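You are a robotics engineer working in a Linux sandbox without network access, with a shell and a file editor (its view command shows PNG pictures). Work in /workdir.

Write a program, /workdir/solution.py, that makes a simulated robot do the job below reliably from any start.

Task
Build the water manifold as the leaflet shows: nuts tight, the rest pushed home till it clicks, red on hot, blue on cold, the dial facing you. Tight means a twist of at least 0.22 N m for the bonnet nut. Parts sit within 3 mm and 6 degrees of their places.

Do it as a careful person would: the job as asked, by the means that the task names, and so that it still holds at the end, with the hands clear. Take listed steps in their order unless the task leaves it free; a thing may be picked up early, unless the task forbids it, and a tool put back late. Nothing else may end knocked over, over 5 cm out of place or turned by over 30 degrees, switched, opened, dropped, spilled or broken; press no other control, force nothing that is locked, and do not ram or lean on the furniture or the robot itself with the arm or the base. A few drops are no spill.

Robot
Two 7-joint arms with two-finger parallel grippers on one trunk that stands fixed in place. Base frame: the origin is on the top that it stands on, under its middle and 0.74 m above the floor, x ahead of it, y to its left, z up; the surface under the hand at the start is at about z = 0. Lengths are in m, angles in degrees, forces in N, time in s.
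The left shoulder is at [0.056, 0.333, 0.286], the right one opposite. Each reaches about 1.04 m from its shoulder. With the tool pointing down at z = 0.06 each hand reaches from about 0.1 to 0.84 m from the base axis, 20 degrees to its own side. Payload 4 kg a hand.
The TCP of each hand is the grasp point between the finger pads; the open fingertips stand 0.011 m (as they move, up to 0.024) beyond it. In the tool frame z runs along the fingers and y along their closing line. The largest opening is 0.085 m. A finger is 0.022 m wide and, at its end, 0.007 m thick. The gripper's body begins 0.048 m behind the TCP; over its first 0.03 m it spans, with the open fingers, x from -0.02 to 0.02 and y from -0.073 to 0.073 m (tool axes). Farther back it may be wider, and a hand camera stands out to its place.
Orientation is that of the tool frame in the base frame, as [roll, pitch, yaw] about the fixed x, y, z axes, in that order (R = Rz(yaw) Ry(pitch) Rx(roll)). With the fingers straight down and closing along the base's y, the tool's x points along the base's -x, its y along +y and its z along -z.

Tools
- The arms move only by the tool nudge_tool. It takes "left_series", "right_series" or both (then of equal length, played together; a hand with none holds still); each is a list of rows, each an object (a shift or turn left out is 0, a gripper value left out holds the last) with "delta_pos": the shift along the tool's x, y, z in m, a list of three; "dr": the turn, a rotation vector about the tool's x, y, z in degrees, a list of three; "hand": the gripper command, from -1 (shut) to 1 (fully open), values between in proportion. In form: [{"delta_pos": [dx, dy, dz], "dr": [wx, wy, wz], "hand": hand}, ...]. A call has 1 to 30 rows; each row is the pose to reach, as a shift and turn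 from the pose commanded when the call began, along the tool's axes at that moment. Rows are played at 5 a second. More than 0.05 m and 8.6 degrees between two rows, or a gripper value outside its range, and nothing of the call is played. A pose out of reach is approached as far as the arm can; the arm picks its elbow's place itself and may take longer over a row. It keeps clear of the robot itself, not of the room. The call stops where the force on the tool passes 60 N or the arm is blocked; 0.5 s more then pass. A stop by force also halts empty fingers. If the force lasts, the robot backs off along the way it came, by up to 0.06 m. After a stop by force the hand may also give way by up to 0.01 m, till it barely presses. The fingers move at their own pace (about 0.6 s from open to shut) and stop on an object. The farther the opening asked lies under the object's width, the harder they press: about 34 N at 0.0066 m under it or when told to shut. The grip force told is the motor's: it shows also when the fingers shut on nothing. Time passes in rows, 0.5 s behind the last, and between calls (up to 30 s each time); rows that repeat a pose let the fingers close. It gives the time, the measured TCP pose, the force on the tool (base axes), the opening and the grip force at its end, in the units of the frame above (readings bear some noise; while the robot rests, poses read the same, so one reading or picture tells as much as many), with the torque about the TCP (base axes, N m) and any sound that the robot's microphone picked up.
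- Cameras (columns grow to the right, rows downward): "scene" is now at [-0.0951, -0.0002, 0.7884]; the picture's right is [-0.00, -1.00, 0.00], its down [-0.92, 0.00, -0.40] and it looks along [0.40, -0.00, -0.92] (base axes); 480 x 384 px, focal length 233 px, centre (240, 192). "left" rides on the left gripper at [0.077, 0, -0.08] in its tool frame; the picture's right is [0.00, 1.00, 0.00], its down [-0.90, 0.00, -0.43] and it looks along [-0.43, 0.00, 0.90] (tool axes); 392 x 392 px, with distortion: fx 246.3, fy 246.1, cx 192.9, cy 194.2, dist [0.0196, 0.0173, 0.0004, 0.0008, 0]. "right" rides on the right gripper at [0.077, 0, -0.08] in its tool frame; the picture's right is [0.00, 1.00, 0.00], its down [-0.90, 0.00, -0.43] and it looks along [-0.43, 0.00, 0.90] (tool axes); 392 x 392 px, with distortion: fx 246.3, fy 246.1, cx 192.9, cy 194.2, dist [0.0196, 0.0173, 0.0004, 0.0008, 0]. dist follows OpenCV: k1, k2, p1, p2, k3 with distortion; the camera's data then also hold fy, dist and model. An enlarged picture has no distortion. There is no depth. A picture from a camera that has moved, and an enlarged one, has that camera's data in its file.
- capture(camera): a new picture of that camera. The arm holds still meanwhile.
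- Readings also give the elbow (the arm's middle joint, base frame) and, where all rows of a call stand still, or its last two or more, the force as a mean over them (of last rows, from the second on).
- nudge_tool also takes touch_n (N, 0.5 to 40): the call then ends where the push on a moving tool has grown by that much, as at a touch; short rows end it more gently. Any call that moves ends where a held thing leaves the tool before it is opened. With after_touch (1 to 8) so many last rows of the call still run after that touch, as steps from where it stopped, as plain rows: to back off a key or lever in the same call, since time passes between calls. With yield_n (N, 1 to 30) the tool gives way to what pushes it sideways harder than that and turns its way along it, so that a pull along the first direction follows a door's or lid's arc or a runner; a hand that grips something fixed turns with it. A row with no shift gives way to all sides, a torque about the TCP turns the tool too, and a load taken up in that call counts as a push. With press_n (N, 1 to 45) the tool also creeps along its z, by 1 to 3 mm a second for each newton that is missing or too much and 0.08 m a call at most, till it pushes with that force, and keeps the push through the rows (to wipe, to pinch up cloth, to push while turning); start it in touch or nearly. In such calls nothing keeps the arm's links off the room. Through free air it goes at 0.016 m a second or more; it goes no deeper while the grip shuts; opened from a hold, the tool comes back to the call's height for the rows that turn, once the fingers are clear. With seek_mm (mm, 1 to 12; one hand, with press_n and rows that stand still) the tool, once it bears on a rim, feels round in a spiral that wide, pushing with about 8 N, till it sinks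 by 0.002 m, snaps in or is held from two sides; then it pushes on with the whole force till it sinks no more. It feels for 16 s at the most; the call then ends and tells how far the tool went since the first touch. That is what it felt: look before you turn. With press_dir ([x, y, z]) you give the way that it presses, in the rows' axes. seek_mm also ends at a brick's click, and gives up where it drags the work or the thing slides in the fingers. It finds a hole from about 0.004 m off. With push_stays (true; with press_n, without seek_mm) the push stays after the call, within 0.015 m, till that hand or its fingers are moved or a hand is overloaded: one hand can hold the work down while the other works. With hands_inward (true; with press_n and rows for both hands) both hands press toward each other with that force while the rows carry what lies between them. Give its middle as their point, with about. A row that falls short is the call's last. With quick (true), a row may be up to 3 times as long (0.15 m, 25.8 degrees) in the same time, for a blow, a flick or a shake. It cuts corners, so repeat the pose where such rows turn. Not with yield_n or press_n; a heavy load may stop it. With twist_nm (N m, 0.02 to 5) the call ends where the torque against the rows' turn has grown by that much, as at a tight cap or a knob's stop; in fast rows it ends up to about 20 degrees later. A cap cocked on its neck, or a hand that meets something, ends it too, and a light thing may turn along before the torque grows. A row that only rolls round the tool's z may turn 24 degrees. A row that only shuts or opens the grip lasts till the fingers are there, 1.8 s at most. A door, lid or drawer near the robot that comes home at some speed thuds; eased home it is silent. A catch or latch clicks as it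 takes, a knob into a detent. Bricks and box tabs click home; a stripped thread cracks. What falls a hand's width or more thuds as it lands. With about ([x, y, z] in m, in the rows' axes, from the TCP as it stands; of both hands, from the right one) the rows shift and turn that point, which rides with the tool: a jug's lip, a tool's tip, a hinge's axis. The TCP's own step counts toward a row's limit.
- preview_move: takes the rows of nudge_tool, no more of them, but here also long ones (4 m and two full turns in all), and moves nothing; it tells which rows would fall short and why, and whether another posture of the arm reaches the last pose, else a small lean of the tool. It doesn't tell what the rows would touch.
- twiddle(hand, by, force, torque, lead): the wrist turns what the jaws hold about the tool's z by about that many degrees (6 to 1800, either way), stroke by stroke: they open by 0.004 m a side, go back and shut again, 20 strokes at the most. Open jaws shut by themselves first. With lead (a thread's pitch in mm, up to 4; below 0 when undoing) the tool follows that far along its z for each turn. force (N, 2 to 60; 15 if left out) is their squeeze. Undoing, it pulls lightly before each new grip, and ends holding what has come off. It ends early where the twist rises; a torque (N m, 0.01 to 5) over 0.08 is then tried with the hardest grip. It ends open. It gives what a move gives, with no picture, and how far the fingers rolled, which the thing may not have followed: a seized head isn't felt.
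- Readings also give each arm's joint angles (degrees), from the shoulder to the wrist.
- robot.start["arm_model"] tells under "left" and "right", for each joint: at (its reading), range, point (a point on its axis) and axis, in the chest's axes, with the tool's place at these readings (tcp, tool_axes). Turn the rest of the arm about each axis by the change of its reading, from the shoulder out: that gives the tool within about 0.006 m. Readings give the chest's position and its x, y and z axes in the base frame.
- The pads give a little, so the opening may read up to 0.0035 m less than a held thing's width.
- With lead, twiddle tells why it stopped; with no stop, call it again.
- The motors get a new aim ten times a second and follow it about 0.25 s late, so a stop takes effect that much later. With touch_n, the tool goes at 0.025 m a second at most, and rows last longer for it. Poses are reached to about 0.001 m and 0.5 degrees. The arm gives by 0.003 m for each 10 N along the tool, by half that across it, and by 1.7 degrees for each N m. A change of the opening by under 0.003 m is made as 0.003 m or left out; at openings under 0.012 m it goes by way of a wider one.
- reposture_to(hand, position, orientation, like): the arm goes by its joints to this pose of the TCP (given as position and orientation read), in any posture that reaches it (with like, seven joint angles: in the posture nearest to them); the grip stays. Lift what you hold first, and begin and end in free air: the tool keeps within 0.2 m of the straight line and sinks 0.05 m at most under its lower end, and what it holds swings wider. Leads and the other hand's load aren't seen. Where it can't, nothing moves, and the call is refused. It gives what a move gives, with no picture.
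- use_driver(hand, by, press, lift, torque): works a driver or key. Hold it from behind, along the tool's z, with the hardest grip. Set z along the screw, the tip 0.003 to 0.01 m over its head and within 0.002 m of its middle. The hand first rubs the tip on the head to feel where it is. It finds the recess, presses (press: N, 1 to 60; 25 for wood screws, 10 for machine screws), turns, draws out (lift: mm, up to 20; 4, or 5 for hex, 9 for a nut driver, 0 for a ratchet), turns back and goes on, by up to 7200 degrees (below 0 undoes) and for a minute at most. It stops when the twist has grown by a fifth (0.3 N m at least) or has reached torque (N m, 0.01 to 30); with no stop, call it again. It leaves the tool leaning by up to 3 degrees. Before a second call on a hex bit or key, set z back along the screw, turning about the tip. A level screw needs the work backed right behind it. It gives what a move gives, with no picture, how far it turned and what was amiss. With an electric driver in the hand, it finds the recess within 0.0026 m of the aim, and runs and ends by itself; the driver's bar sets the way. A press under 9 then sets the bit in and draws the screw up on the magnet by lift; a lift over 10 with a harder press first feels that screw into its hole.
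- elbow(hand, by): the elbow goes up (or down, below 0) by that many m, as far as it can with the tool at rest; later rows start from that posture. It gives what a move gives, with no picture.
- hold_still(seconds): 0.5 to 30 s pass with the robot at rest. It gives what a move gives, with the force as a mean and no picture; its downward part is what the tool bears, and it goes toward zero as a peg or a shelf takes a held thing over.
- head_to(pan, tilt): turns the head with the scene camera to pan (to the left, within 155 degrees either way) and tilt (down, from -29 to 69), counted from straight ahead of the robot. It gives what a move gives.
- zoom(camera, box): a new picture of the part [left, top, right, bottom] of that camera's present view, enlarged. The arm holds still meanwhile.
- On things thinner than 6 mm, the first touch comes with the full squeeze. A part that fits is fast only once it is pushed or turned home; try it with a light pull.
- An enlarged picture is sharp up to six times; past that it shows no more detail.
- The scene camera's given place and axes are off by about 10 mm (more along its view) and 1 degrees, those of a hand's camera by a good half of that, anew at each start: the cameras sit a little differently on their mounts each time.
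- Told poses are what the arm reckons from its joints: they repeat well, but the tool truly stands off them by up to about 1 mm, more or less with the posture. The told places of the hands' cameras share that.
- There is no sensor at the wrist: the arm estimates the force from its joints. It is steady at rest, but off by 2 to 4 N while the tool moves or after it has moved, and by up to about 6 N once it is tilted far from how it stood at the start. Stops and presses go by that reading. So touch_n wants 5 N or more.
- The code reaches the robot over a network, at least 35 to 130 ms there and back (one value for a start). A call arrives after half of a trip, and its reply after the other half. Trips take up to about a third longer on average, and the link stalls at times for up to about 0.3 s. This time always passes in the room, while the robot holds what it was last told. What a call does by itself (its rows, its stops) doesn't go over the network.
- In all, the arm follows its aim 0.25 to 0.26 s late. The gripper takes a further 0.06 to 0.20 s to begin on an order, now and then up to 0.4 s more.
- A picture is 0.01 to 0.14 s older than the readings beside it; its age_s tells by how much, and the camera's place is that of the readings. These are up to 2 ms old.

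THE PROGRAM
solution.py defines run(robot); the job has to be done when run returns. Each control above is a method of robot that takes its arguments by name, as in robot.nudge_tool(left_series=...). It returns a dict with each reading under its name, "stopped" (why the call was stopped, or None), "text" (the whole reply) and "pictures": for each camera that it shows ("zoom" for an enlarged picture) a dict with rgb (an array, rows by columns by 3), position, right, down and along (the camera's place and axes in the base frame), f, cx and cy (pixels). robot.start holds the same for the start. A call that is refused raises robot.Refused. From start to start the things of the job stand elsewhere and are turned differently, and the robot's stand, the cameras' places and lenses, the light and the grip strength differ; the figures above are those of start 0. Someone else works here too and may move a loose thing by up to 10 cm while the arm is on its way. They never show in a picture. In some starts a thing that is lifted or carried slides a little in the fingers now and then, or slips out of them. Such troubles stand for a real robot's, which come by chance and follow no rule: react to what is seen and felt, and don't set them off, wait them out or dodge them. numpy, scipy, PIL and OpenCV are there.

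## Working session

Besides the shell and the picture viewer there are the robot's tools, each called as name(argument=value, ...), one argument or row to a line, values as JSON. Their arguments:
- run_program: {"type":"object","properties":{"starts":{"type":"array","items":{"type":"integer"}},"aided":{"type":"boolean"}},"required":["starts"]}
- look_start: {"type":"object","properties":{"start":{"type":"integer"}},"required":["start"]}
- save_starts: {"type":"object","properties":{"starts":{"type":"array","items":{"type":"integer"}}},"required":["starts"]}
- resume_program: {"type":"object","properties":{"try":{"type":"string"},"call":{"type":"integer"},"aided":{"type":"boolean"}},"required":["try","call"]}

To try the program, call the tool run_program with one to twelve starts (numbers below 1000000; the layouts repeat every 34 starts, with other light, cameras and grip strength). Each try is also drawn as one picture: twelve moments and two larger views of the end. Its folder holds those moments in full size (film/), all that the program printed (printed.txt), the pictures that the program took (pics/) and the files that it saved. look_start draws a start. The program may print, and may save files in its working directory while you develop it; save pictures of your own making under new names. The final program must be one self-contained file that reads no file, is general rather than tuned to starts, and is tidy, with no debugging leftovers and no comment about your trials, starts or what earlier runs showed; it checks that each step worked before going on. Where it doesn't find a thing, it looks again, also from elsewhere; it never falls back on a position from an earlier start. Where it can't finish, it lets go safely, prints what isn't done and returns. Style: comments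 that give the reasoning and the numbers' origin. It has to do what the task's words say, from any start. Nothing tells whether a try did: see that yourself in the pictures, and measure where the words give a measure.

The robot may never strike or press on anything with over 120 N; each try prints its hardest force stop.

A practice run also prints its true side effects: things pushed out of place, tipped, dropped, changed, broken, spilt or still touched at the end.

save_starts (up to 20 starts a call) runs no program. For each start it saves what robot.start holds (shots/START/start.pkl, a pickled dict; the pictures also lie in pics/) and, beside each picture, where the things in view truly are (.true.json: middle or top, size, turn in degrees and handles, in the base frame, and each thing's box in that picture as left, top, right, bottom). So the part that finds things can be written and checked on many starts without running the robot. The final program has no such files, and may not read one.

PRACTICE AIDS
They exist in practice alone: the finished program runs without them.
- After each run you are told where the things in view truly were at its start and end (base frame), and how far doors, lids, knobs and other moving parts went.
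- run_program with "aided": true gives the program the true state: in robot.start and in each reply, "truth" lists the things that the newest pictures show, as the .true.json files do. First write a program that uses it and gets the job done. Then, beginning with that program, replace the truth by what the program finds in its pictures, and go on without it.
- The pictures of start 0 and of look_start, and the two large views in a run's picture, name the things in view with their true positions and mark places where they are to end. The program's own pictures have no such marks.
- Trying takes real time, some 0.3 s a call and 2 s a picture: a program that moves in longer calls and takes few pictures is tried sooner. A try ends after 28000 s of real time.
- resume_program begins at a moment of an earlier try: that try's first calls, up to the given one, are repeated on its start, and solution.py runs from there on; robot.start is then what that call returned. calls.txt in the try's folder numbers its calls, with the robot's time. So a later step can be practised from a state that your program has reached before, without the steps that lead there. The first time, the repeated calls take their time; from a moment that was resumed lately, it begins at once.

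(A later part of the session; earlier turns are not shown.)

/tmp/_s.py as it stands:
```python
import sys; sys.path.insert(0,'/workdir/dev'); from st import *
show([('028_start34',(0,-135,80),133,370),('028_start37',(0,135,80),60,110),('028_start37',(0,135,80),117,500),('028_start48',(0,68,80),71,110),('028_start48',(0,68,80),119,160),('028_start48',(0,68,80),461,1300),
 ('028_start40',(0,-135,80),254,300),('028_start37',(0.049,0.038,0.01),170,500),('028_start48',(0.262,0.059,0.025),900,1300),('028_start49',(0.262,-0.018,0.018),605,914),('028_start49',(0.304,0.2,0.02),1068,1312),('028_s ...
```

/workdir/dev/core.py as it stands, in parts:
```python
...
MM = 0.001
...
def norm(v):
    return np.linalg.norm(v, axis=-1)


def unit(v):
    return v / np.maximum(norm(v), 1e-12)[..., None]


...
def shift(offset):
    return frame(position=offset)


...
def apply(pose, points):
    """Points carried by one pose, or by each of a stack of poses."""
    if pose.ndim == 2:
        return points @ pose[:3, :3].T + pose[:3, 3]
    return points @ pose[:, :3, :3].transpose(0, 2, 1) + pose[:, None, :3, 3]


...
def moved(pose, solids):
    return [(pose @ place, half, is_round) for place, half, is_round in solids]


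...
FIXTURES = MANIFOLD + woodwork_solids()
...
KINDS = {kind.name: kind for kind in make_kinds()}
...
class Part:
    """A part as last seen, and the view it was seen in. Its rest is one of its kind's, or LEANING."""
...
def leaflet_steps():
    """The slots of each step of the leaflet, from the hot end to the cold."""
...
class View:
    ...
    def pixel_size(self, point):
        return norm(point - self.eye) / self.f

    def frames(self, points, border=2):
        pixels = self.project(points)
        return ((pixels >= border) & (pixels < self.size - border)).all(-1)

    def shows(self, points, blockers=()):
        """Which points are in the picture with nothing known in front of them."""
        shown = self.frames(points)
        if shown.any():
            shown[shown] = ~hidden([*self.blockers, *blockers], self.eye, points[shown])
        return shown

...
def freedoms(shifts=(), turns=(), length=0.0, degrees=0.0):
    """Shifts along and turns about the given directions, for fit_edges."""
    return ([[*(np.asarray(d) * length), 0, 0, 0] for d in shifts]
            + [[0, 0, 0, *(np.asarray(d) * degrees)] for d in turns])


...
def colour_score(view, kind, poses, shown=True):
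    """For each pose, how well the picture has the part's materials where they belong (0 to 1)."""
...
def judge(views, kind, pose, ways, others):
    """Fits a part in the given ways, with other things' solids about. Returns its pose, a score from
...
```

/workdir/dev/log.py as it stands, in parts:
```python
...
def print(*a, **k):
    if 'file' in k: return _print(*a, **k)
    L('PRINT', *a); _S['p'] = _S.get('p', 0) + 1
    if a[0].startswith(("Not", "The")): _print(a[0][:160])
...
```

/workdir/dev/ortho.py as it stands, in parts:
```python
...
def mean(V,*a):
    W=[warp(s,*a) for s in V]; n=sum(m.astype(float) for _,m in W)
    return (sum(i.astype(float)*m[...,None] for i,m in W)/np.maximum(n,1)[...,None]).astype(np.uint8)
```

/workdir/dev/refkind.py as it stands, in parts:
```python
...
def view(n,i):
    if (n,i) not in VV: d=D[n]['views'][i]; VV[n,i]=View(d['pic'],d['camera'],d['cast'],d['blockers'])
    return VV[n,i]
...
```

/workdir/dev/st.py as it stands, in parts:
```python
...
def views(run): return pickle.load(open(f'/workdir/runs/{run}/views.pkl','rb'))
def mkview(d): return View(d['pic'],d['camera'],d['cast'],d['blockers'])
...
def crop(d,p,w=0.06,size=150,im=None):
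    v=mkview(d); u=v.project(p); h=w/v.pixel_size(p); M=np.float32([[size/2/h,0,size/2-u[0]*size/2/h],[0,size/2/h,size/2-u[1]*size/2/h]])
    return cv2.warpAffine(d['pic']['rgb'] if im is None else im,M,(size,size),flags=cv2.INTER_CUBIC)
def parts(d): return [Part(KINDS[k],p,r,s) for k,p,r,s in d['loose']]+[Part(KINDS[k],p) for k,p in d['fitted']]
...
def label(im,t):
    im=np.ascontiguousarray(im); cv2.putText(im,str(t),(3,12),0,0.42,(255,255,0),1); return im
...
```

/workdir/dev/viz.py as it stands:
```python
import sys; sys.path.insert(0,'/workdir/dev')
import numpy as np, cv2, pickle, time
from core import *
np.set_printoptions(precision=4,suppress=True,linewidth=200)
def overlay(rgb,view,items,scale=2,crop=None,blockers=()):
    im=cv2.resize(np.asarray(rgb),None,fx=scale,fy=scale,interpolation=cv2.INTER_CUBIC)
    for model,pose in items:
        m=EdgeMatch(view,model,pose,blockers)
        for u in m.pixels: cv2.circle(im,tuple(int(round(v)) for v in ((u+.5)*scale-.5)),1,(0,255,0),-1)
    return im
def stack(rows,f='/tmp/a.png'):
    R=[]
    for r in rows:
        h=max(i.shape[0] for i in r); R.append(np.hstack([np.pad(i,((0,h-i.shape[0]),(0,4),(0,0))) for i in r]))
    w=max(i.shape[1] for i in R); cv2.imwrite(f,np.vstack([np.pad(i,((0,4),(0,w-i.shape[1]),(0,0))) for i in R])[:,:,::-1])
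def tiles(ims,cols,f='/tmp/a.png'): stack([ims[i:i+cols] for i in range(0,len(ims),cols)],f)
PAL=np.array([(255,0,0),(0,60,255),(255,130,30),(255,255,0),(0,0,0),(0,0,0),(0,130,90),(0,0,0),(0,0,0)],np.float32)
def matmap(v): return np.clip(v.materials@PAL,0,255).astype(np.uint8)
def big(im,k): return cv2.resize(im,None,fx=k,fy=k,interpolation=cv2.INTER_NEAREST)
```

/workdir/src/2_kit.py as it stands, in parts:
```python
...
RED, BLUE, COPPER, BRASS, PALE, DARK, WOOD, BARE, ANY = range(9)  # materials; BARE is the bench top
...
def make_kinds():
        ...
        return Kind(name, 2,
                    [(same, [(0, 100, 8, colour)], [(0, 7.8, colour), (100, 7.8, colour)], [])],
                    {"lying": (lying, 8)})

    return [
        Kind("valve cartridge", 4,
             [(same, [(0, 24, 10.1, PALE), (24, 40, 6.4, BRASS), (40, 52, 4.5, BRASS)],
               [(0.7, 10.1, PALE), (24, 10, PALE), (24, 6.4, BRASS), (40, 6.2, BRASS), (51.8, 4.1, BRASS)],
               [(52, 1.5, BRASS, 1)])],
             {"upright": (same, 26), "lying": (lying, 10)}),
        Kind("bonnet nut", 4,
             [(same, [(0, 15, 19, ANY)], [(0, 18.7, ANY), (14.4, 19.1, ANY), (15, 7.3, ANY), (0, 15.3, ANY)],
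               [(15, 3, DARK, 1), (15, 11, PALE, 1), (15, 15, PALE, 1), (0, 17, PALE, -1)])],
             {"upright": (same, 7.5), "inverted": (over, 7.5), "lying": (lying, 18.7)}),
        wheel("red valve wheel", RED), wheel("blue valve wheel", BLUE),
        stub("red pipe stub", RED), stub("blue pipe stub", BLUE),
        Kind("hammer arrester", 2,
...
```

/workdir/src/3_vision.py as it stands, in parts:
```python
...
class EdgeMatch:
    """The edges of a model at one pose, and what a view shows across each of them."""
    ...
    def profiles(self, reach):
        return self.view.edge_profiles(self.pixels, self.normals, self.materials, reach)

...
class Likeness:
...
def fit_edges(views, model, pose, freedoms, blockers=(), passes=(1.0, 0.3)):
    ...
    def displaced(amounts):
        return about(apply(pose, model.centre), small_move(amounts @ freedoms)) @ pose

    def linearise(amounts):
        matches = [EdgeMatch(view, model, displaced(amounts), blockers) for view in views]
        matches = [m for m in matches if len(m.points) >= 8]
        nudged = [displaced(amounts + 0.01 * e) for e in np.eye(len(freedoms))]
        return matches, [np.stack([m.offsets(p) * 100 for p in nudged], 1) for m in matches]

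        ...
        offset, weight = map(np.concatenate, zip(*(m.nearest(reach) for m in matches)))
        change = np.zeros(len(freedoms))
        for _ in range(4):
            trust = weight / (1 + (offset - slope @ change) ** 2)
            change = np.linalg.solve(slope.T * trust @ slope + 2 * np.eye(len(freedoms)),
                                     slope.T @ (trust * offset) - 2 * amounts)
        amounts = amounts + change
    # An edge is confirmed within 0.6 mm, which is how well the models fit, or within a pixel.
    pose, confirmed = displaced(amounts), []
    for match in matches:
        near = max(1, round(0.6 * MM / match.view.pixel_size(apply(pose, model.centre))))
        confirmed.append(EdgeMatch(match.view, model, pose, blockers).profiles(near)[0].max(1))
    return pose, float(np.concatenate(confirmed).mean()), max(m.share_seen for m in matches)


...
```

```bash
cd /workdir && cat dev/log.py dev/stress.py; cat dev/py; ls dev runs | head -80
```

```text
# ---- dev logging tail ----
import pickle, time, traceback
np.set_printoptions(precision=1, suppress=True, linewidth=220)
_LOG = open('log.txt', 'w') if __name__ != 'devcore' else __import__('sys').stdout; _S = dict(F=None, n=0, depth=0, t0=time.time(), views=[], truth={})
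def L(*a):
    F = _S['F']; c = F.room.link.readings['clock'] if F else 0
    print(f"{_S['n']:4d} {c:6.0f} {time.time()-_S['t0']:5.0f} " + '  ' * _S['depth'], *a, file=_LOG, flush=True)
_print = print
def print(*a, **k):
    if 'file' in k: return _print(*a, **k)
    L('PRINT', *a); _S['p'] = _S.get('p', 0) + 1
    if a[0].startswith(("Not", "The")): _print(a[0][:160])
def _d(x):
    if isinstance(x, Part): return f"<{x.kind.name} {x.rest} {x.centre*1000} s{x.score:.2f}>"
    if isinstance(x, Slot): return f"<{x.kind.family}@{x.pose[1,3]*1000:.0f}>"
    if isinstance(x, (Arm, Kind)): return x.name
    if isinstance(x, Held): return f"Held({_d(x.hold)} n{len(x.likeness.outline[0])} {x.sure})"
    if isinstance(x, Drag): return f"Drag({x.arm.name} {_d(x.part)} way {x.way*1000} tool {_d(x.tool)})"
    if isinstance(x, Plan): return f"Plan({x.cost:.1f} {x.arm.name} {_d(x.part)} w{x.width*1000:.0f} tilt {tilt_of(x.part.pose@inverse(x.hold)):.0f}/{tilt_of(x.placing.goal@inverse(x.hold)):.0f})"
    if isinstance(x, np.ndarray) and x.shape == (4, 4): return f"[{x[:3,3]*1000} z{np.round(x[:3,2],2).tolist()}]"
    if isinstance(x, np.ndarray) and x.shape == (3,): return f"{x*1000}"
    if isinstance(x, np.ndarray): return f"arr{x.shape}"
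    if isinstance(x, (tuple, list)): return '(' + ', '.join(_d(v) for v in x[:6]) + ')' if len(x) < 7 else f'list{len(x)}'
    if isinstance(x, float): return f"{x:.4g}"
    if isinstance(x, View): return 'view'
    if callable(x): return 'fn'
    return str(x)[:60]
def _wrap(cls, name, after=None):
    if not hasattr(cls, name): return
    f = getattr(cls, name)
    def g(self, *a, **k):
        L(f"{name}", *map(_d, a)); _S['depth'] += 1
        try: r = f(self, *a, **k)
        except Setback as e:
            _S['depth'] -= 1; L(f"!{name}: {e}"); raise
        _S['depth'] -= 1
        if r is not None or after: L(f"={name}", _d(r) if r is not None else '', after(self) if after else '')
        return r
    setattr(cls, name, g)
_call = Link.call
def _logged(self, control, **k):
    if time.time() - _S['t0'] > LIMIT: raise TimeoutError('dev limit')
    try: r = _call(self, control, **k)
    except Setback:
        _S['n'] += 1; L('REFUSED', k, 'from', self.readings[k['hand'] + '_joint angles'] if 'hand' in k else ''); raise
    _S['n'] += 1
    if control == 'zoom': _S['pic'] = r['pictures']['zoom']
    for t in r.get('truth') or []: _S['truth'].setdefault(_S['n'], []).append(t)
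    F = _S['F']
    heard = [l for l in r['text'].splitlines() if l.startswith(('heard', 'stopped', 'fingers rolled'))]
    heard = [l.split(': the force on the tool changed')[0] for l in heard]
    if control in ('nudge_tool', 'twiddle') or heard:
        side = k.get('hand') or ('left' if 'left_series' in k else 'right'); arm = F.room.arms[side == 'right']
        rows = k.get(side + '_series', [])
        L(f". {control[:5]} {side[0]} n{len(rows)} {({a:b for a,b in k.items() if 'series' not in a and a in ('touch_n','press_n','by','seek_mm','twist_nm')}) or ''} p{arm.pose[:3,3]*1000} gap {arm.gap*1000:.1f} f{arm.force}", *heard)
    return r
Link.call = _logged
_snap = Camera.snapshot
def _snapshot(self, *a):
    v = _snap(self, *a); v.pic, v.cast = _S['pic'], self.cast; F = _S['F']
    import sys as _sys
    fr = _sys._getframe(); names = []
    while fr: names.append(fr.f_code.co_name); fr = fr.f_back
    names = [n for n in names if n not in ('g', '_snapshot', 'aim', 'picture', 'hand_picture', 'head_picture', 'picture_of_held')]
    held = getattr(F, 'held', None)
    _S['views'].append(dict(n=_S['n'], tag=names[0], cam=self.name, pic=_S['pic'], camera=v.camera, cast=self.cast, blockers=v.blockers,
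                            tool=self.pose if isinstance(self, Arm) else None, gap=self.gap if isinstance(self, Arm) else None,
                            held=held and (held.part.kind.name, held.hold), loose=[(p.kind.name, p.pose, p.rest, p.score) for p in F.room.loose],
                            fitted=[(p.kind.name, p.pose) for p in F.room.fitted], leaflet=F.room.leaflet))
    L('. view', self.name, names[0]); return v
Camera.snapshot = _snapshot
_judge = judge
def judge(views, kind, pose, ways, others):
    r = _judge(views, kind, pose, ways, others)
    import sys as _sys
    who = _sys._getframe(1).f_code.co_name; who2 = _sys._getframe(2).f_code.co_name
    if who != 'settle' or who2 == 'hold_at_rest':
        L(f"judge {who} {kind.name} moved {(apply(r[0],kind.centre)-apply(pose,kind.centre))*1000} turned {rotation_between(pose,r[0])} score {r[1]:.2f} seen {r[2]:.2f}")
    return r
for _n in [n for n, v in vars(Fitter).items() if callable(v) and not n.startswith('_') and n not in ('check_held', 'picture_of_held', 'empty_hand', 'advance', 'carry_out', 'assemble', 'build', 'twiddle')]: _wrap(Fitter, _n)
for _n in ('calibrate', 'survey', 'look_closer', 'take_stock'): _wrap(Sight, _n, lambda s: f"missing {[k.name for k in s.missing()]}")
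_wrap(Sight, 'local_shift'); _wrap(Planner, 'next_move'); _wrap(Room, 'travel')
_init = Fitter.__init__
def _finit(self, robot):
    _init(self, robot); _S['F'] = self
Fitter.__init__ = _finit
import copyreg, io, os, zlib
class _P(pickle.Pickler):
    def persistent_id(self, o):
        if isinstance(o, Kind): return ('kind', o.name)
        if o is _S['F'].room.link.robot: return ('robot',)
        if isinstance(o, type) and o.__name__ in ('Fitter','Room','Link','Camera','Arm','Sight','Planner','Part','Slot','Plan','Placing','View','Held','Likeness'): return ('class', o.__name__)
        if isinstance(o, View): return ('view', o.pic, o.camera, o.cast, o.blockers)
class _U(pickle.Unpickler):
    def persistent_load(self, p):
        if p[0] == 'kind': return KINDS[p[1]]
        if p[0] == 'robot': return self.robot
        if p[0] == 'class': return globals()[p[1]]
        v = View(*p[1:]); v.pic, v.cast = p[1], p[3]; return v
def _dump(tag):
    with open(f"state_{_S['n']:04d}_{tag}.pk", 'wb') as f: _P(f).dump(_S['F'])
def _undump(path, robot):
    u = _U(open(path, 'rb')); u.robot = robot; return u.load()
_adv = Fitter.advance
def _advance(self, slots):
    _dump('adv')
    try: return _adv(self, slots)
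    except Setback:
        _dump('fail'); raise
Fitter.advance = _advance
_bld = Fitter.build
def _build(self):
    try: _bld(self)
    except Exception:
        L(traceback.format_exc()); _print(traceback.format_exc()[-900:]); raise
Fitter.build = _build
_run = run
RESUME = None
LIMIT = 4000
def _resume(robot):
    import glob
    F = _S['F'] = _undump(glob.glob(f'/workdir/runs/{RESUME[0]}/state_{RESUME[1]:04d}_*.pk')[0], robot); _S['n'] = RESUME[1]
    F.room.link.readings.update(robot.start)
    if 'EXPERIMENT' in globals(): return EXPERIMENT(F)
    F.assemble(); F.withdraw(); _print([str(s) for ss in F.steps for s in ss if not s.done])
def run(robot):
    try: (_resume if RESUME else _run)(robot)
    except Exception:
        L(traceback.format_exc()); _print(traceback.format_exc()[-900:])
    F = _S['F']
    pickle.dump(dict(views=_S['views'], truth=_S['truth'], bench=[a.bench for a in F.room.arms], head=F.room.head.bench,
                     correction=[a.correction for a in F.room.arms], start=dict(robot.start)), open('views.pkl', 'wb'))
    _print(f"calls {_S['n']} clock {F.room.link.readings['clock']:.0f} real {time.time()-_S['t0']:.0f}")
_fe = fit_edges
def fit_edges(views, model, pose, *a, **k):
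    r = _fe(views, model, pose, *a, **k)
    if isinstance(model, Likeness): L(f"like moved {(apply(r[0],model.centre)-apply(pose,model.centre))*1000} turned {norm(rotation_between(pose,r[0])):.1f} score {r[1]:.2f}")
    return r

# ---- dev stress: drop carried parts on purpose ----
_follow = Room.follow
_rng = None
P_DROP = 0.35
def _drop_follow(self, arm, route):
    global _rng
    F = _S['F']
    if _rng is None: _rng = np.random.default_rng(int(abs(self.link.robot.start['pictures']['scene']['rgb'].astype(int).sum())))
    if not F.held or F.held.arm is not arm or _rng.random() > P_DROP: return _follow(self, arm, route)
    parts = [self.stretch(arm, a, b) for a, b in zip(route, route[1:])]
    T = np.concatenate([p[0] for p in parts]); J = np.concatenate([p[1] for p in parts]); seg = np.concatenate([[i] * len(p[0]) for i, p in enumerate(parts)])
    k = int(np.clip(_rng.uniform(-0.15, 1.1), 0, 1) * (len(T) - 1))
    if k > 1:
        r = _follow(self, arm, route[:seg[k] + 1] + [(T[k], J[k]) if k < len(T) - 1 else route[-1]])
        if r: return r
    v = T[min(k + 2, len(T) - 1), :3, 3] - T[k, :3, 3]
    v = unit(v * (1, 1, 0)) * 0.012 * (0 < k < len(T) - 8)
    L('DROP', F.held.part.kind.name, _d(apply(arm.pose @ F.held.hold, F.held.part.kind.centre)))
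    arm.play([shift(v * s) @ arm.pose for s in (0, 1, 2, 3, 3)], F.held.width + 0.008)
    arm.set_gap(0)
    raise Setback('stress drop')
Room.follow = _drop_follow
def _assemble(self):
    for slots in self.steps:
        if not persist(lambda: self.advance(slots), 6 * len(slots) + 8):
            L('LOST', [str(s) for s in slots if not s.done], [k.name for k in self.sight.missing()])
            for k in self.sight.missing():
                if k in [s.kind for s in slots]: k.count -= 1
            if slots[0].kind.family in ('cartridge', 'nut'):
                for i, s in enumerate(list(slots)):
                    if not s.done:
                        for later in self.steps[self.steps.index(slots) + 1:3]: later[:] = [t for t in later if t.pose[1, 3] != s.pose[1, 3]]
Fitter.assemble = _assemble
LIMIT = 5000
#!/bin/bash
cd /workdir; { echo "import sys; sys.path.insert(0,'/workdir/dev'); from st import *"; cat; } > /tmp/_s.py; python /tmp/_s.py "$@"
dev:
ba.py
base.py
build.sh
cal0.pkl
clicks.py
collect.py
core.py
devcore.py
drops.py
ed.py
evalfind.py
extra.pkl
holds.py
holds2.py
holds3.py
log.py
mkworld.py
offplan.py
offsim.py
ortho.py
py
recal.py
refine.py
refkind.py
routecases.py
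scan.sh
show.py
showrec.py
st.py
stress.py
sweep.py
tile.py
viz.py
why.py

runs:
002_start1
003_start0
004_start0
005_start0
006_start0
007_start0
008_start0
009_start0
010_start0
011_start0
012_start0
013_start0
014_start0
015_start0
016_start0
017_start1
017_start10
017_start12
017_start14
017_start15
017_start16
017_start2
017_start4
017_start5
017_start8
018_start0
019_start0
020_start0
020_start1
020_start2
021_start2
021_start3
021_start4
021_start5
022_start2
023_start1
023_start10
023_start2
023_start5
024_start1
025_start1
026_start1
027_start11
```

```bash
cd /workdir && cat dev/st.py dev/drops.py dev/build.sh; nproc; python dev/drops.py runs/028_start34 runs/028_start37 | cut -c1-200 | head -60
```

```text
import sys,glob; sys.path.insert(0,'/workdir/dev')
import devcore
from devcore import *
from devcore import _undump,_S,_d
from builtins import print
class Fake: Refused=Exception
def state(run,n,tag='*',log=False):
    F=_undump(sorted(glob.glob(f'/workdir/runs/{run}/state_{n:04d}_{tag}.pk'))[-1],Fake()); _S['F']=F
    if not log: devcore.L=lambda *a:0
    return F
D_=_d
def views(run): return pickle.load(open(f'/workdir/runs/{run}/views.pkl','rb'))
def mkview(d): return View(d['pic'],d['camera'],d['cast'],d['blockers'])
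def explain(F,arm,goal,joints,load,top=12):
    room=F.room; solids=room.obstacles(arm)
    print('from',arm.joints,_d(arm.pose),'to',joints,_d(goal))
    for i,route in enumerate(room.routes(arm,(arm.pose,arm.joints),(goal,joints))):
        if i>=top: break
        P,T=map(np.concatenate,zip(*(room.stretch(arm,a,b) for a,b in zip(route,route[1:]))))
        h=room.hand_room(T,arm.gap,solids,load); a=room.arm_room(arm,P)
        print(i,len(route),f'hand {h.min()*1000:.0f} at {T[h.argmin(),:3,3]*1000} ends {h[[0,-1]]*1000} arm {a.min()*1000:.0f} at {T[a.argmin(),:3,3]*1000} ends {a[[0,-1]]*1000}')
from viz import tiles,matmap
def crop(d,p,w=0.06,size=150,im=None):
    v=mkview(d); u=v.project(p); h=w/v.pixel_size(p); M=np.float32([[size/2/h,0,size/2-u[0]*size/2/h],[0,size/2/h,size/2-u[1]*size/2/h]])
    return cv2.warpAffine(d['pic']['rgb'] if im is None else im,M,(size,size),flags=cv2.INTER_CUBIC)
def parts(d): return [Part(KINDS[k],p,r,s) for k,p,r,s in d['loose']]+[Part(KINDS[k],p) for k,p in d['fitted']]
def seeing(V,p,n0=0,n1=1e9,cam=None,border=15):
    out=[]
    for d in V:
        if n0<=d['n']<=n1 and (cam is None or (d['cam']=='scene')==(cam=='scene')):
            c=d['camera']; l=(p-c[:3,3])@c[:3,:3]; pic=d['pic']; u=np.array([pic['cx'],pic['cy']])+pic['f']*l[:2]/l[2]
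            if l[2]>0 and (u>border).all() and (u<np.array(pic['rgb'].shape[1::-1])-border).all() and not hidden(d['blockers'],c[:3,3],p[None])[0]: out.append(d)
    return out
def label(im,t):
    im=np.ascontiguousarray(im); cv2.putText(im,str(t),(3,12),0,0.42,(255,255,0),1); return im
def show(cases,w=0.07,size=200,cols=6):
    ims=[]; C={}
    for run,p,n0,n1,*k in cases:
        if run not in C: C[run]=views(run)
        p=np.array(p,float)
        p=apply(inverse(C[run]['bench'][0]),p) if abs(p).max()<2 else p*MM
        S=seeing(C[run]['views'],p,n0,n1,'scene')[:1]+sorted(seeing(C[run]['views'],p,n0,n1,'hand'),key=lambda d:-unit(d['camera'][:3,3]-p)[2]/max(0.25,norm(d['camera'][:3,3]-p)))[:k[0] if k else 1]
        ims+=[label(crop(d,p,w,size),f"{run[9:]} {d['n']} {d['cam'][0]}") for d in S]
    tiles(ims,cols)
import sys,re
for r in sys.argv[1:]:
    print('==',r); out=[]; last=None
    for l in open(r+'/log.txt'):
        m=re.match(r' *(\d+) +(\d+) +(\d+) +(.*)',l)
        if not m: 
            if 'Error' in l: print('   ',l.strip()[:150])
            continue
        n,t=m[1],m[4]
        if t.startswith('DROP'): out.append(f"\n  {n} D {t.split('[')[0].split()[-1]}[{' '.join(x.split('.')[0] for x in t.split('[')[1].rstrip(']').split())}]"); last=None
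        elif t.startswith('look_closer'): out.append('l')
        elif t.startswith('survey'): out.append(' S')
        elif t.startswith('drag '): out.append(' DRAG')
        elif t.startswith('put_down fn'): out.append(' pd')
        elif t.startswith('pick Plan'):
            k=re.search(r'<(.*?) \[',t)[1].split(); rest=k[-1]
            if rest in('leaning','inverted') or (rest=='lying' and k[-2] in('nut','wheel','cartridge')): out.append(f' {k[-2][:3]}:{rest[:3]}')
        elif t.startswith('LOST'): out.append(f'\n  {n} '+t[:170])
        elif t.startswith('PRINT Setback') and 'stress' not in t and 'slipped' not in t:
            if t!=last: out.append(f' !{n}:'+t[15:60])
            last=t
    print(''.join(out).lstrip('\n'))
#!/bin/bash
# build.sh [dev tail files...]
cd /workdir; cat src/*.py "$@" > solution.py; cat src/*.py > dev/core.py; cat src/*.py dev/log.py > dev/devcore.py
python -c "import ast;ast.parse(open('solution.py').read())"
2
== runs/028_start34
 Sl
  54 D cartridge[-130 136 128] S car:lyi
  85 D cartridge[-119 81 107] S
  132 D cartridge[-0 -134 123] Slllllllllllllll Slllllllllllllll Slllllllllllllll Sl !370:no valve cartridge is to be found.
  370 LOST ['the valve cartridge at y = -135 mm'] ['valve cartridge']
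  468 D wheel[128 -315 116] S whe:lyi
  544 D stub[-118 -144 89] S pd
  685 D gauge[-0 -5 134] pd
  688 D gauge[16 -30 142] Sllllll DRAG Sll DRAG pd
  780 D gauge[2 -3 134] Sl DRAG Sl DRAG DRAG Sl DRAG Sl DRAG
  864 LOST ['the pressure gauge at y = -3 mm'] ['pressure gauge']
== runs/028_start37
 Sll
  59 D cartridge[0 134 123] Sllllll
  116 D cartridge[-0 134 123] Sllllll
  165 D cartridge[101 -116 108] Sllllll car:lyi DRAG Slllllllllllllll Slllllllllllllll Slllllllllllllll Sl !500:no valve cartridge is to be found.
  500 LOST ['the valve cartridge at y = 135 mm', 'the valve cartridge at y = 68 mm'] ['valve cartridge']
  536 D nut[26 -76 162] Sllllll
  583 D nut[-221 -114 101] Slllll Sllllll
  715 D wheel[42 -342 122] Sllllll !842:the blue pipe stub has shifted in the fingers pd
  886 D stub[-108 -133 48] Sllllllllllllll stu:lea
  986 D stub[-132 -126 82] S
  1035 D arrester[88 -293 89] S pd
  1067 D gauge[-209 -101 78] S pd
  1081 D gauge[-206 -94 89] S pd
  1095 D gauge[-278 -130 92] S
  1112 D gauge[-93 -65 151] Slllllllllllllll Slllllllllllllll Slllllllllllllll Sl !1371:no pressure gauge is to be found.
  1371 LOST ['the pressure gauge at y = -3 mm'] ['pressure gauge']
```

```bash
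cd /workdir && dev/py <<'E'
import collections
res=collections.defaultdict(list)
slots=[s for ss in leaflet_steps() for s in ss]
import random
random.seed(0)
for run in ['027_start8','027_start9','027_start11','023_start2','023_start5']:
    V=views(run)['views']
    for d in V:
        if d['cam']=='scene' or d['tag'] not in('seen_in','calibrate_hand','look_closer'): continue
        v=None
        fitted=[Part(KINDS[k],p) for k,p in d['fitted']]
        for i,ss in enumerate(leaflet_steps()):
          for j,s in enumerate(ss):
            there=[p for p in fitted if p.kind is s.kind and norm(p.pose[:3,3]-s.pose[:3,3])<1e-3]
            # needs its predecessor
            if i in(1,2) and not any(p.kind.family==('cartridge','nut')[i-1] and abs(p.pose[1,3]-s.pose[1,3])<1e-3 for p in fitted): continue
            if i in(0,1) and any(p.kind.family==('nut','wheel')[i] and abs(p.pose[1,3]-s.pose[1,3])<1e-3 for p in fitted): continue
            if v is None: v=mkview(d)
            c=apply(s.pose,s.kind.centre)
            if not v.frames(apply(s.pose,s.kind.hull),5).all() or v.pixel_size(c)>1.0e-3: continue
            if len(res[s.kind.family,bool(there)])>=45: continue
            ways = (freedoms([s.out], (), 2.5 * MM) + freedoms(s.pose[:3, :2].T, (), 0.4 * MM)+ freedoms((), [Z] * (not s.kind.round), 0, 8))
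            others=[x for p in parts(d) if not (p.kind is s.kind and norm(p.pose[:3,3]-s.pose[:3,3])<1e-3) for x in p.solids]
            pose,score,seen=judge([v],s.kind,shift(s.out*s.loose)@s.pose,ways,others)
            if seen>0.3: res[s.kind.family,bool(there)].append(round(float(score),2))
for k in sorted(res): print(k,sorted(res[k]))
E
```

```text
Traceback (most recent call last):
  File "/tmp/_s.py", line 25, in <module>
    pose,score,seen=judge([v],s.kind,shift(s.out*s.loose)@s.pose,ways,others)
                    ~~~~~^^^^^^^^^^^^^^^^^^^^^^^^^^^^^^^^^^^^^^^^^^^^^^^^^^^^
  File "/workdir/dev/devcore.py", line 2531, in judge
    who = _sys._getframe(1).f_code.co_name; who2 = _sys._getframe(2).f_code.co_name
                                                   ~~~~~~~~~~~~~~^^^
ValueError: call stack is not deep enough
```

```bash
cd /workdir && sed -i 's/pose,score,seen=judge(/pose,score,seen=devcore._judge(/' /tmp/_s.py && cp /tmp/_s.py /tmp/emp.py && python /tmp/emp.py
```

```text
('arrester', False) [0.0, 0.0, 0.0, 0.0, 0.0, 0.0, 0.0, 0.0, 0.0, 0.0, 0.0, 0.0, 0.0, 0.0, 0.0, 0.0, 0.0, 0.04, 0.05, 0.06, 0.06, 0.08, 0.14]
('cartridge', False) [0.0, 0.0, 0.02, 0.02, 0.03, 0.03, 0.04, 0.05, 0.06, 0.07, 0.07, 0.09, 0.13, 0.14, 0.16, 0.2, 0.22, 0.23, 0.24, 0.24, 0.25, 0.28, 0.34, 0.34, 0.39, 0.4, 0.41, 0.41, 0.43, 0.46, 0.47, 0.48, 0.49, 0.49, 0.51, 0.52, 0.58, 0.58, 0.63, 0.63, 0.63, 0.64, 0.64, 0.64, 0.66]
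('cartridge', True) [0.56, 0.67, 0.7, 0.72, 0.72, 0.76, 0.77, 0.77, 0.81, 0.82, 0.82, 0.82, 0.83, 0.83, 0.84, 0.85, 0.85, 0.85, 0.85, 0.86, 0.86, 0.86, 0.86, 0.87, 0.87, 0.87, 0.87, 0.88, 0.88, 0.88, 0.88, 0.89, 0.89, 0.89, 0.9, 0.9, 0.9, 0.9]
('gauge', False) [0.08, 0.09, 0.1, 0.12, 0.12, 0.13, 0.13, 0.15, 0.15, 0.15, 0.15, 0.15, 0.16, 0.16, 0.16, 0.16, 0.16, 0.16, 0.17, 0.17, 0.17, 0.18, 0.18, 0.18, 0.19, 0.19, 0.19, 0.19, 0.21, 0.21, 0.21, 0.21, 0.22, 0.23, 0.25, 0.26, 0.26, 0.28, 0.28, 0.28, 0.29, 0.29, 0.29, 0.32, 0.36]
('gauge', True) [0.71, 0.81, 0.82, 0.87, 0.87, 0.88]
('nut', False) [0.11, 0.17, 0.18, 0.2, 0.2, 0.2, 0.21, 0.21, 0.22, 0.23, 0.25, 0.25, 0.25, 0.25, 0.25, 0.25, 0.25, 0.25, 0.26, 0.26, 0.26, 0.26, 0.27, 0.27, 0.27, 0.27, 0.29, 0.29, 0.3, 0.3, 0.3, 0.3, 0.31, 0.31, 0.32, 0.33, 0.34, 0.39]
('nut', True) [0.58, 0.63, 0.67, 0.7, 0.71, 0.76, 0.76, 0.76, 0.76, 0.78, 0.79, 0.79, 0.8, 0.8, 0.8, 0.81, 0.81, 0.82, 0.82, 0.82, 0.82, 0.82, 0.83, 0.84, 0.85, 0.85, 0.85, 0.86, 0.86, 0.86, 0.86, 0.87, 0.87, 0.87, 0.88, 0.88, 0.89, 0.91]
('stub', False) [0.0, 0.0, 0.0, 0.0, 0.0, 0.0, 0.0, 0.0, 0.01, 0.01, 0.01, 0.01, 0.01, 0.01, 0.01, 0.01, 0.01, 0.01, 0.01, 0.01, 0.01, 0.01, 0.02, 0.02, 0.02, 0.02, 0.02, 0.02, 0.02, 0.02, 0.02, 0.02, 0.03, 0.03, 0.03, 0.03, 0.03, 0.03, 0.04, 0.04, 0.05, 0.05, 0.06, 0.09, 0.12]
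('stub', True) [0.08, 0.17, 0.24, 0.38, 0.42, 0.85, 0.85, 0.87, 0.88, 0.89]
('wheel', False) [0.0, 0.0, 0.0, 0.0, 0.0, 0.0, 0.0, 0.01, 0.01, 0.02, 0.02, 0.02, 0.02, 0.03, 0.03, 0.03, 0.03, 0.04, 0.04, 0.04, 0.04, 0.04, 0.05, 0.05, 0.06, 0.06, 0.06, 0.07, 0.08, 0.08, 0.09, 0.09, 0.09]
('wheel', True) [0.48, 0.54, 0.63, 0.67, 0.68, 0.7, 0.75, 0.75, 0.77, 0.79, 0.8, 0.8, 0.8, 0.82, 0.82, 0.82, 0.83, 0.83, 0.83, 0.84, 0.84, 0.84, 0.84, 0.87, 0.88, 0.88, 0.89, 0.9, 0.92, 0.93]
```

```bash
cd /workdir && dev/py <<'E'
V=views('027_start8')['views']
ims=[]
for d in V:
    if d['tag']=='seen_in' and len(ims)<12:
        for y in (134.7,67.9,-67.9):
            p=np.array([0,y,92])*MM
            if mkview(d).frames(p[None],30)[0] and len(ims)<12: ims.append(label(crop(d,p,0.035,200),f"{d['n']} {y}"))
tiles(ims,6)
E
```

```text
(no output)
```

View /tmp/a.png

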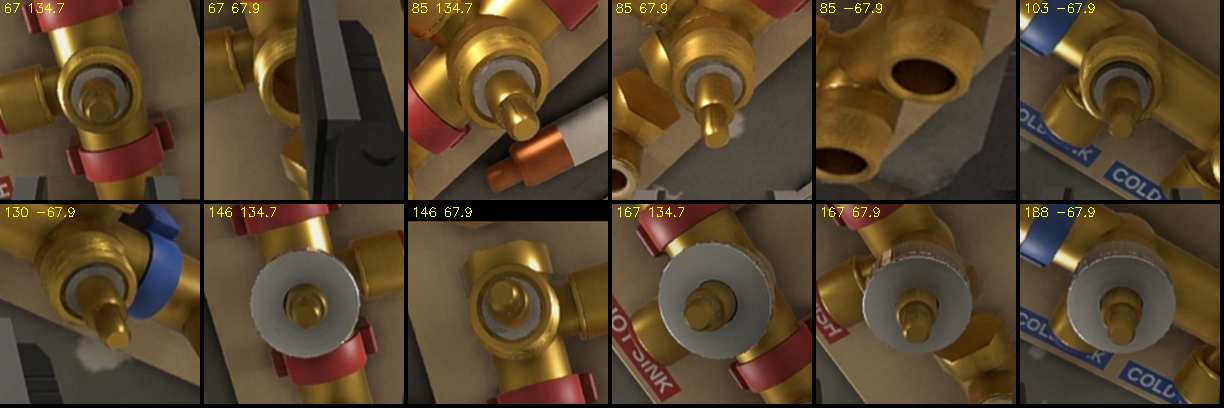

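```bash
cd /workdir && python - <<'E'
import sys; sys.path.insert(0,'dev'); from ed import *
sub('2_kit.py',"[(52, 1.5, BRASS, 1)])],","[(24, 8.3, PALE, 1), (52, 1.5, BRASS, 1)])],")
sub('3_vision.py',"""    for match in matches:
        near = max(1, round(0.6 * MM / match.view.pixel_size(apply(pose, model.centre))))
        confirmed.append(EdgeMatch(match.view, model, pose, blockers).profiles(near)[0].max(1))
    return pose, float(np.concatenate(confirmed).mean()), max(m.share_seen for m in matches)
""","""    matches = linearise(amounts)[0]
    if not matches:
        return pose, 0.0, 0.0
    pose = displaced(amounts)
    confirmed = [m.profiles(max(1, round(0.6 * MM / m.view.pixel_size(apply(pose, model.centre)))))[0].max(1) for m in matches]
    return pose, float(np.concatenate(confirmed).mean()), max(m.share_seen for m in matches)
""")
sub('3_vision.py',"""    pose, confirmed = displaced(amounts), []
""","")
E
dev/build.sh dev/log.py; sed -i 's/^        for i,ss in enumerate(leaflet_steps()):/        for i,ss in enumerate(leaflet_steps()[:1]):/' /tmp/emp.py; python /tmp/emp.py
```

```text
('cartridge', False) [0.02, 0.03, 0.05, 0.05, 0.05, 0.06, 0.06, 0.07, 0.07, 0.08, 0.09, 0.11, 0.12, 0.12, 0.13, 0.18, 0.22, 0.23, 0.23, 0.24, 0.24, 0.25, 0.25, 0.29, 0.32, 0.33, 0.34, 0.34, 0.35, 0.38, 0.39, 0.41, 0.41, 0.41, 0.45, 0.47, 0.48, 0.49, 0.51, 0.58, 0.63, 0.63, 0.64, 0.64, 0.64]
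('cartridge', True) [0.62, 0.67, 0.68, 0.69, 0.7, 0.7, 0.7, 0.71, 0.71, 0.75, 0.75, 0.75, 0.76, 0.76, 0.76, 0.77, 0.77, 0.77, 0.77, 0.77, 0.77, 0.78, 0.79, 0.8, 0.8, 0.81, 0.81, 0.81, 0.81, 0.81, 0.82, 0.82, 0.82, 0.82, 0.83, 0.85, 0.85, 0.85, 0.86]
```

```bash
cd /workdir && python - <<'E'
s=open('/tmp/emp.py').read()
s=s.replace("            if seen>0.3:","""            if seen>0.3 and not there and score>0.5:
                shown = v.shows(apply(pose, s.kind.skin[0]), FIXTURES+others + moved(pose, s.kind.solids))
                print(run,d['n'],d['tag'],s,round(score,2),(pose-s.pose)[:3,3]*1000,colour_score(v,s.kind,pose[None],shown),[(m,int(shown[s.kind.skin[2]==m].sum())) for m in (PALE,BRASS)],unit(v.eye-c)); ims.append(label(crop(d,c,0.04,200),d['n']))
            if seen>0.3:""").replace("import random","ims=[]\nimport random")+"\ntiles(ims,6)"
open('/tmp/emp2.py','w').write(s)
E
python /tmp/emp2.py | head -8
```

```text
027_start8 28 calibrate_hand the valve cartridge at y = -68 mm 0.63 [ 0.296   0.5791 -1.8334] [0.9984] [(4, 0), (3, 40)] [ 0.1232 -0.0147  0.9923]
027_start8 28 calibrate_hand the valve cartridge at y = -135 mm 0.64 [ 0.139   0.3555 -4.9195] [0.8157] [(4, 0), (3, 32)] [0.1183 0.2784 0.9532]
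027_start8 30 calibrate_hand the valve cartridge at y = -135 mm 0.63 [ 0.1832 -0.2774 -4.2155] [0.9539] [(4, 0), (3, 29)] [-0.0966 -0.3782  0.9207]
027_start9 15 calibrate_hand the valve cartridge at y = 68 mm 0.64 [ 0.4433 -0.5531 -2.2569] [1.] [(4, 0), (3, 40)] [0.1284 0.0174 0.9916]
027_start9 17 calibrate_hand the valve cartridge at y = 68 mm 0.51 [ 0.255   0.1409 -3.443 ] [0.6547] [(4, 0), (3, 32)] [-0.0771  0.6003  0.7961]
027_start9 26 calibrate_hand the valve cartridge at y = 135 mm 0.58 [-0.5131  0.0371 -6.5539] [0.9253] [(4, 0), (3, 30)] [-0.2886 -0.1222  0.9496]
027_start9 28 calibrate_hand the valve cartridge at y = -135 mm 0.64 [-0.0127  0.2616 -2.6535] [1.] [(4, 0), (3, 37)] [0.124  0.276  0.9531]
('cartridge', False) [0.02, 0.03, 0.05, 0.05, 0.05, 0.06, 0.06, 0.07, 0.07, 0.08, 0.09, 0.11, 0.12, 0.12, 0.13, 0.18, 0.22, 0.23, 0.23, 0.24, 0.24, 0.25, 0.25, 0.29, 0.32, 0.33, 0.34, 0.34, 0.35, 0.38, 0.39, 0.41, 0.41, 0.41, 0.45, 0.47, 0.48, 0.49, 0.51, 0.58, 0.63, 0.63, 0.64, 0.64, 0.64]
```

View /tmp/a.png

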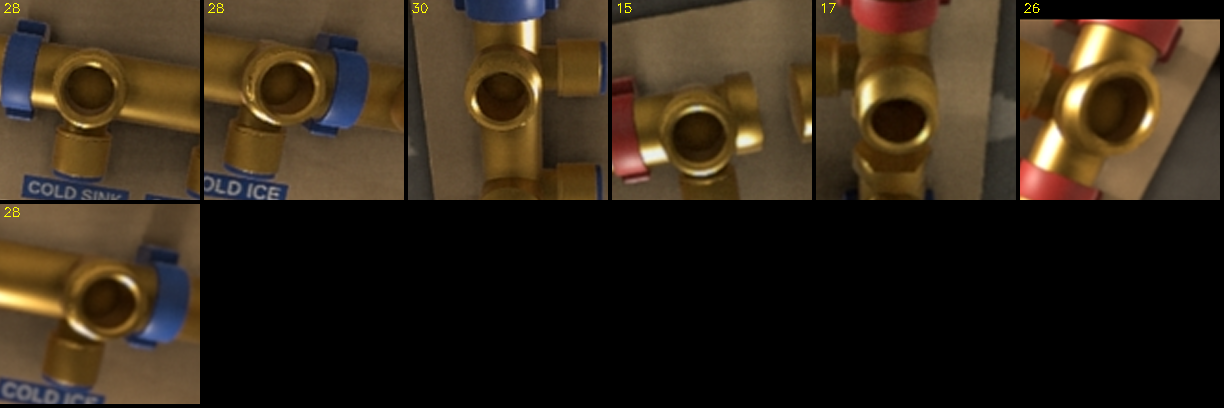

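```bash
cd /workdir && python - <<'E'
s=open('/tmp/emp.py').read()
s=s.replace("append(round(float(score),2))","append((round(float(score),2),round(float((pose-s.pose)[2,3]*1000),1)))")
s=s.replace("freedoms([s.out], (), 2.5 * MM)","freedoms([s.out], (), float(sys.argv[1]) * MM)")
open('/tmp/emp2.py','w').write(s)
E
python /tmp/emp2.py 2.5 | tail -1;  python /tmp/emp2.py 0.3
```

```text
('cartridge', True) [(0.62, -0.5), (0.67, -2.0), (0.68, -0.4), (0.69, -0.3), (0.7, -0.5), (0.7, -0.4), (0.7, 0.9), (0.71, -0.7), (0.71, 3.7), (0.75, -1.5), (0.75, -1.0), (0.75, 1.4), (0.76, -1.4), (0.76, -0.9), (0.76, 1.6), (0.77, -2.6), (0.77, -2.0), (0.77, -1.2), (0.77, -1.0), (0.77, -0.8), (0.77, 1.3), (0.78, 0.7), (0.79, 1.1), (0.8, -1.0), (0.8, 0.1), (0.81, -1.1), (0.81, -0.7), (0.81, 0.3), (0.81, 0.9), (0.81, 3.4), (0.82, -2.2), (0.82, -1.7), (0.82, -0.5), (0.82, -0.1), (0.83, -2.3), (0.85, -1.2), (0.85, -1.2), (0.85, -1.0), (0.86, -2.7)]
('cartridge', False) [(0.0, -0.1), (0.05, 0.0), (0.06, -0.2), (0.06, 0.1), (0.07, -0.0), (0.08, 0.0), (0.08, -0.0), (0.09, 0.0), (0.1, 0.0), (0.12, -0.0), (0.12, 0.1), (0.13, -0.2), (0.13, 0.0), (0.14, -0.1), (0.16, -0.1), (0.17, -0.1), (0.17, -0.1), (0.17, -0.0), (0.18, -0.1), (0.19, -0.2), (0.19, -0.0), (0.2, -0.0), (0.21, 0.1), (0.23, -0.1), (0.23, -0.0), (0.23, 0.0), (0.25, -0.0), (0.28, 0.1), (0.29, -0.0), (0.3, -0.1), (0.32, -0.1), (0.33, 0.0), (0.33, 0.0), (0.33, 0.2), (0.34, -0.0), (0.34, -0.0), (0.36, -0.1), (0.39, -0.0), (0.39, 0.1), (0.4, -0.1), (0.42, -0.0), (0.43, -0.0), (0.44, -0.0), (0.45, -0.0), (0.48, -0.1)]
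('cartridge', True) [(0.63, -0.1), (0.67, -0.1), (0.68, -0.3), (0.69, -0.1), (0.69, 0.0), (0.7, -0.1), (0.7, -0.1), (0.7, -0.0), (0.71, 0.1), (0.74, -0.3), (0.74, -0.1), (0.75, -0.3), (0.76, -0.3), (0.76, -0.1), (0.76, 0.0), (0.77, -0.3), (0.77, -0.2), (0.77, -0.1), (0.77, 0.0), (0.77, 0.1), (0.77, 0.1), (0.78, 0.0), (0.78, -0.0), (0.79, 0.1), (0.8, -0.2), (0.8, -0.1), (0.8, -0.1), (0.8, 0.0), (0.81, -0.2), (0.81, -0.1), (0.81, 0.0), (0.81, -0.0), (0.81, 0.1), (0.82, -0.1), (0.82, -0.1), (0.82, -0.0), (0.84, -0.2), (0.85, -0.1), (0.86, -0.1)]
```

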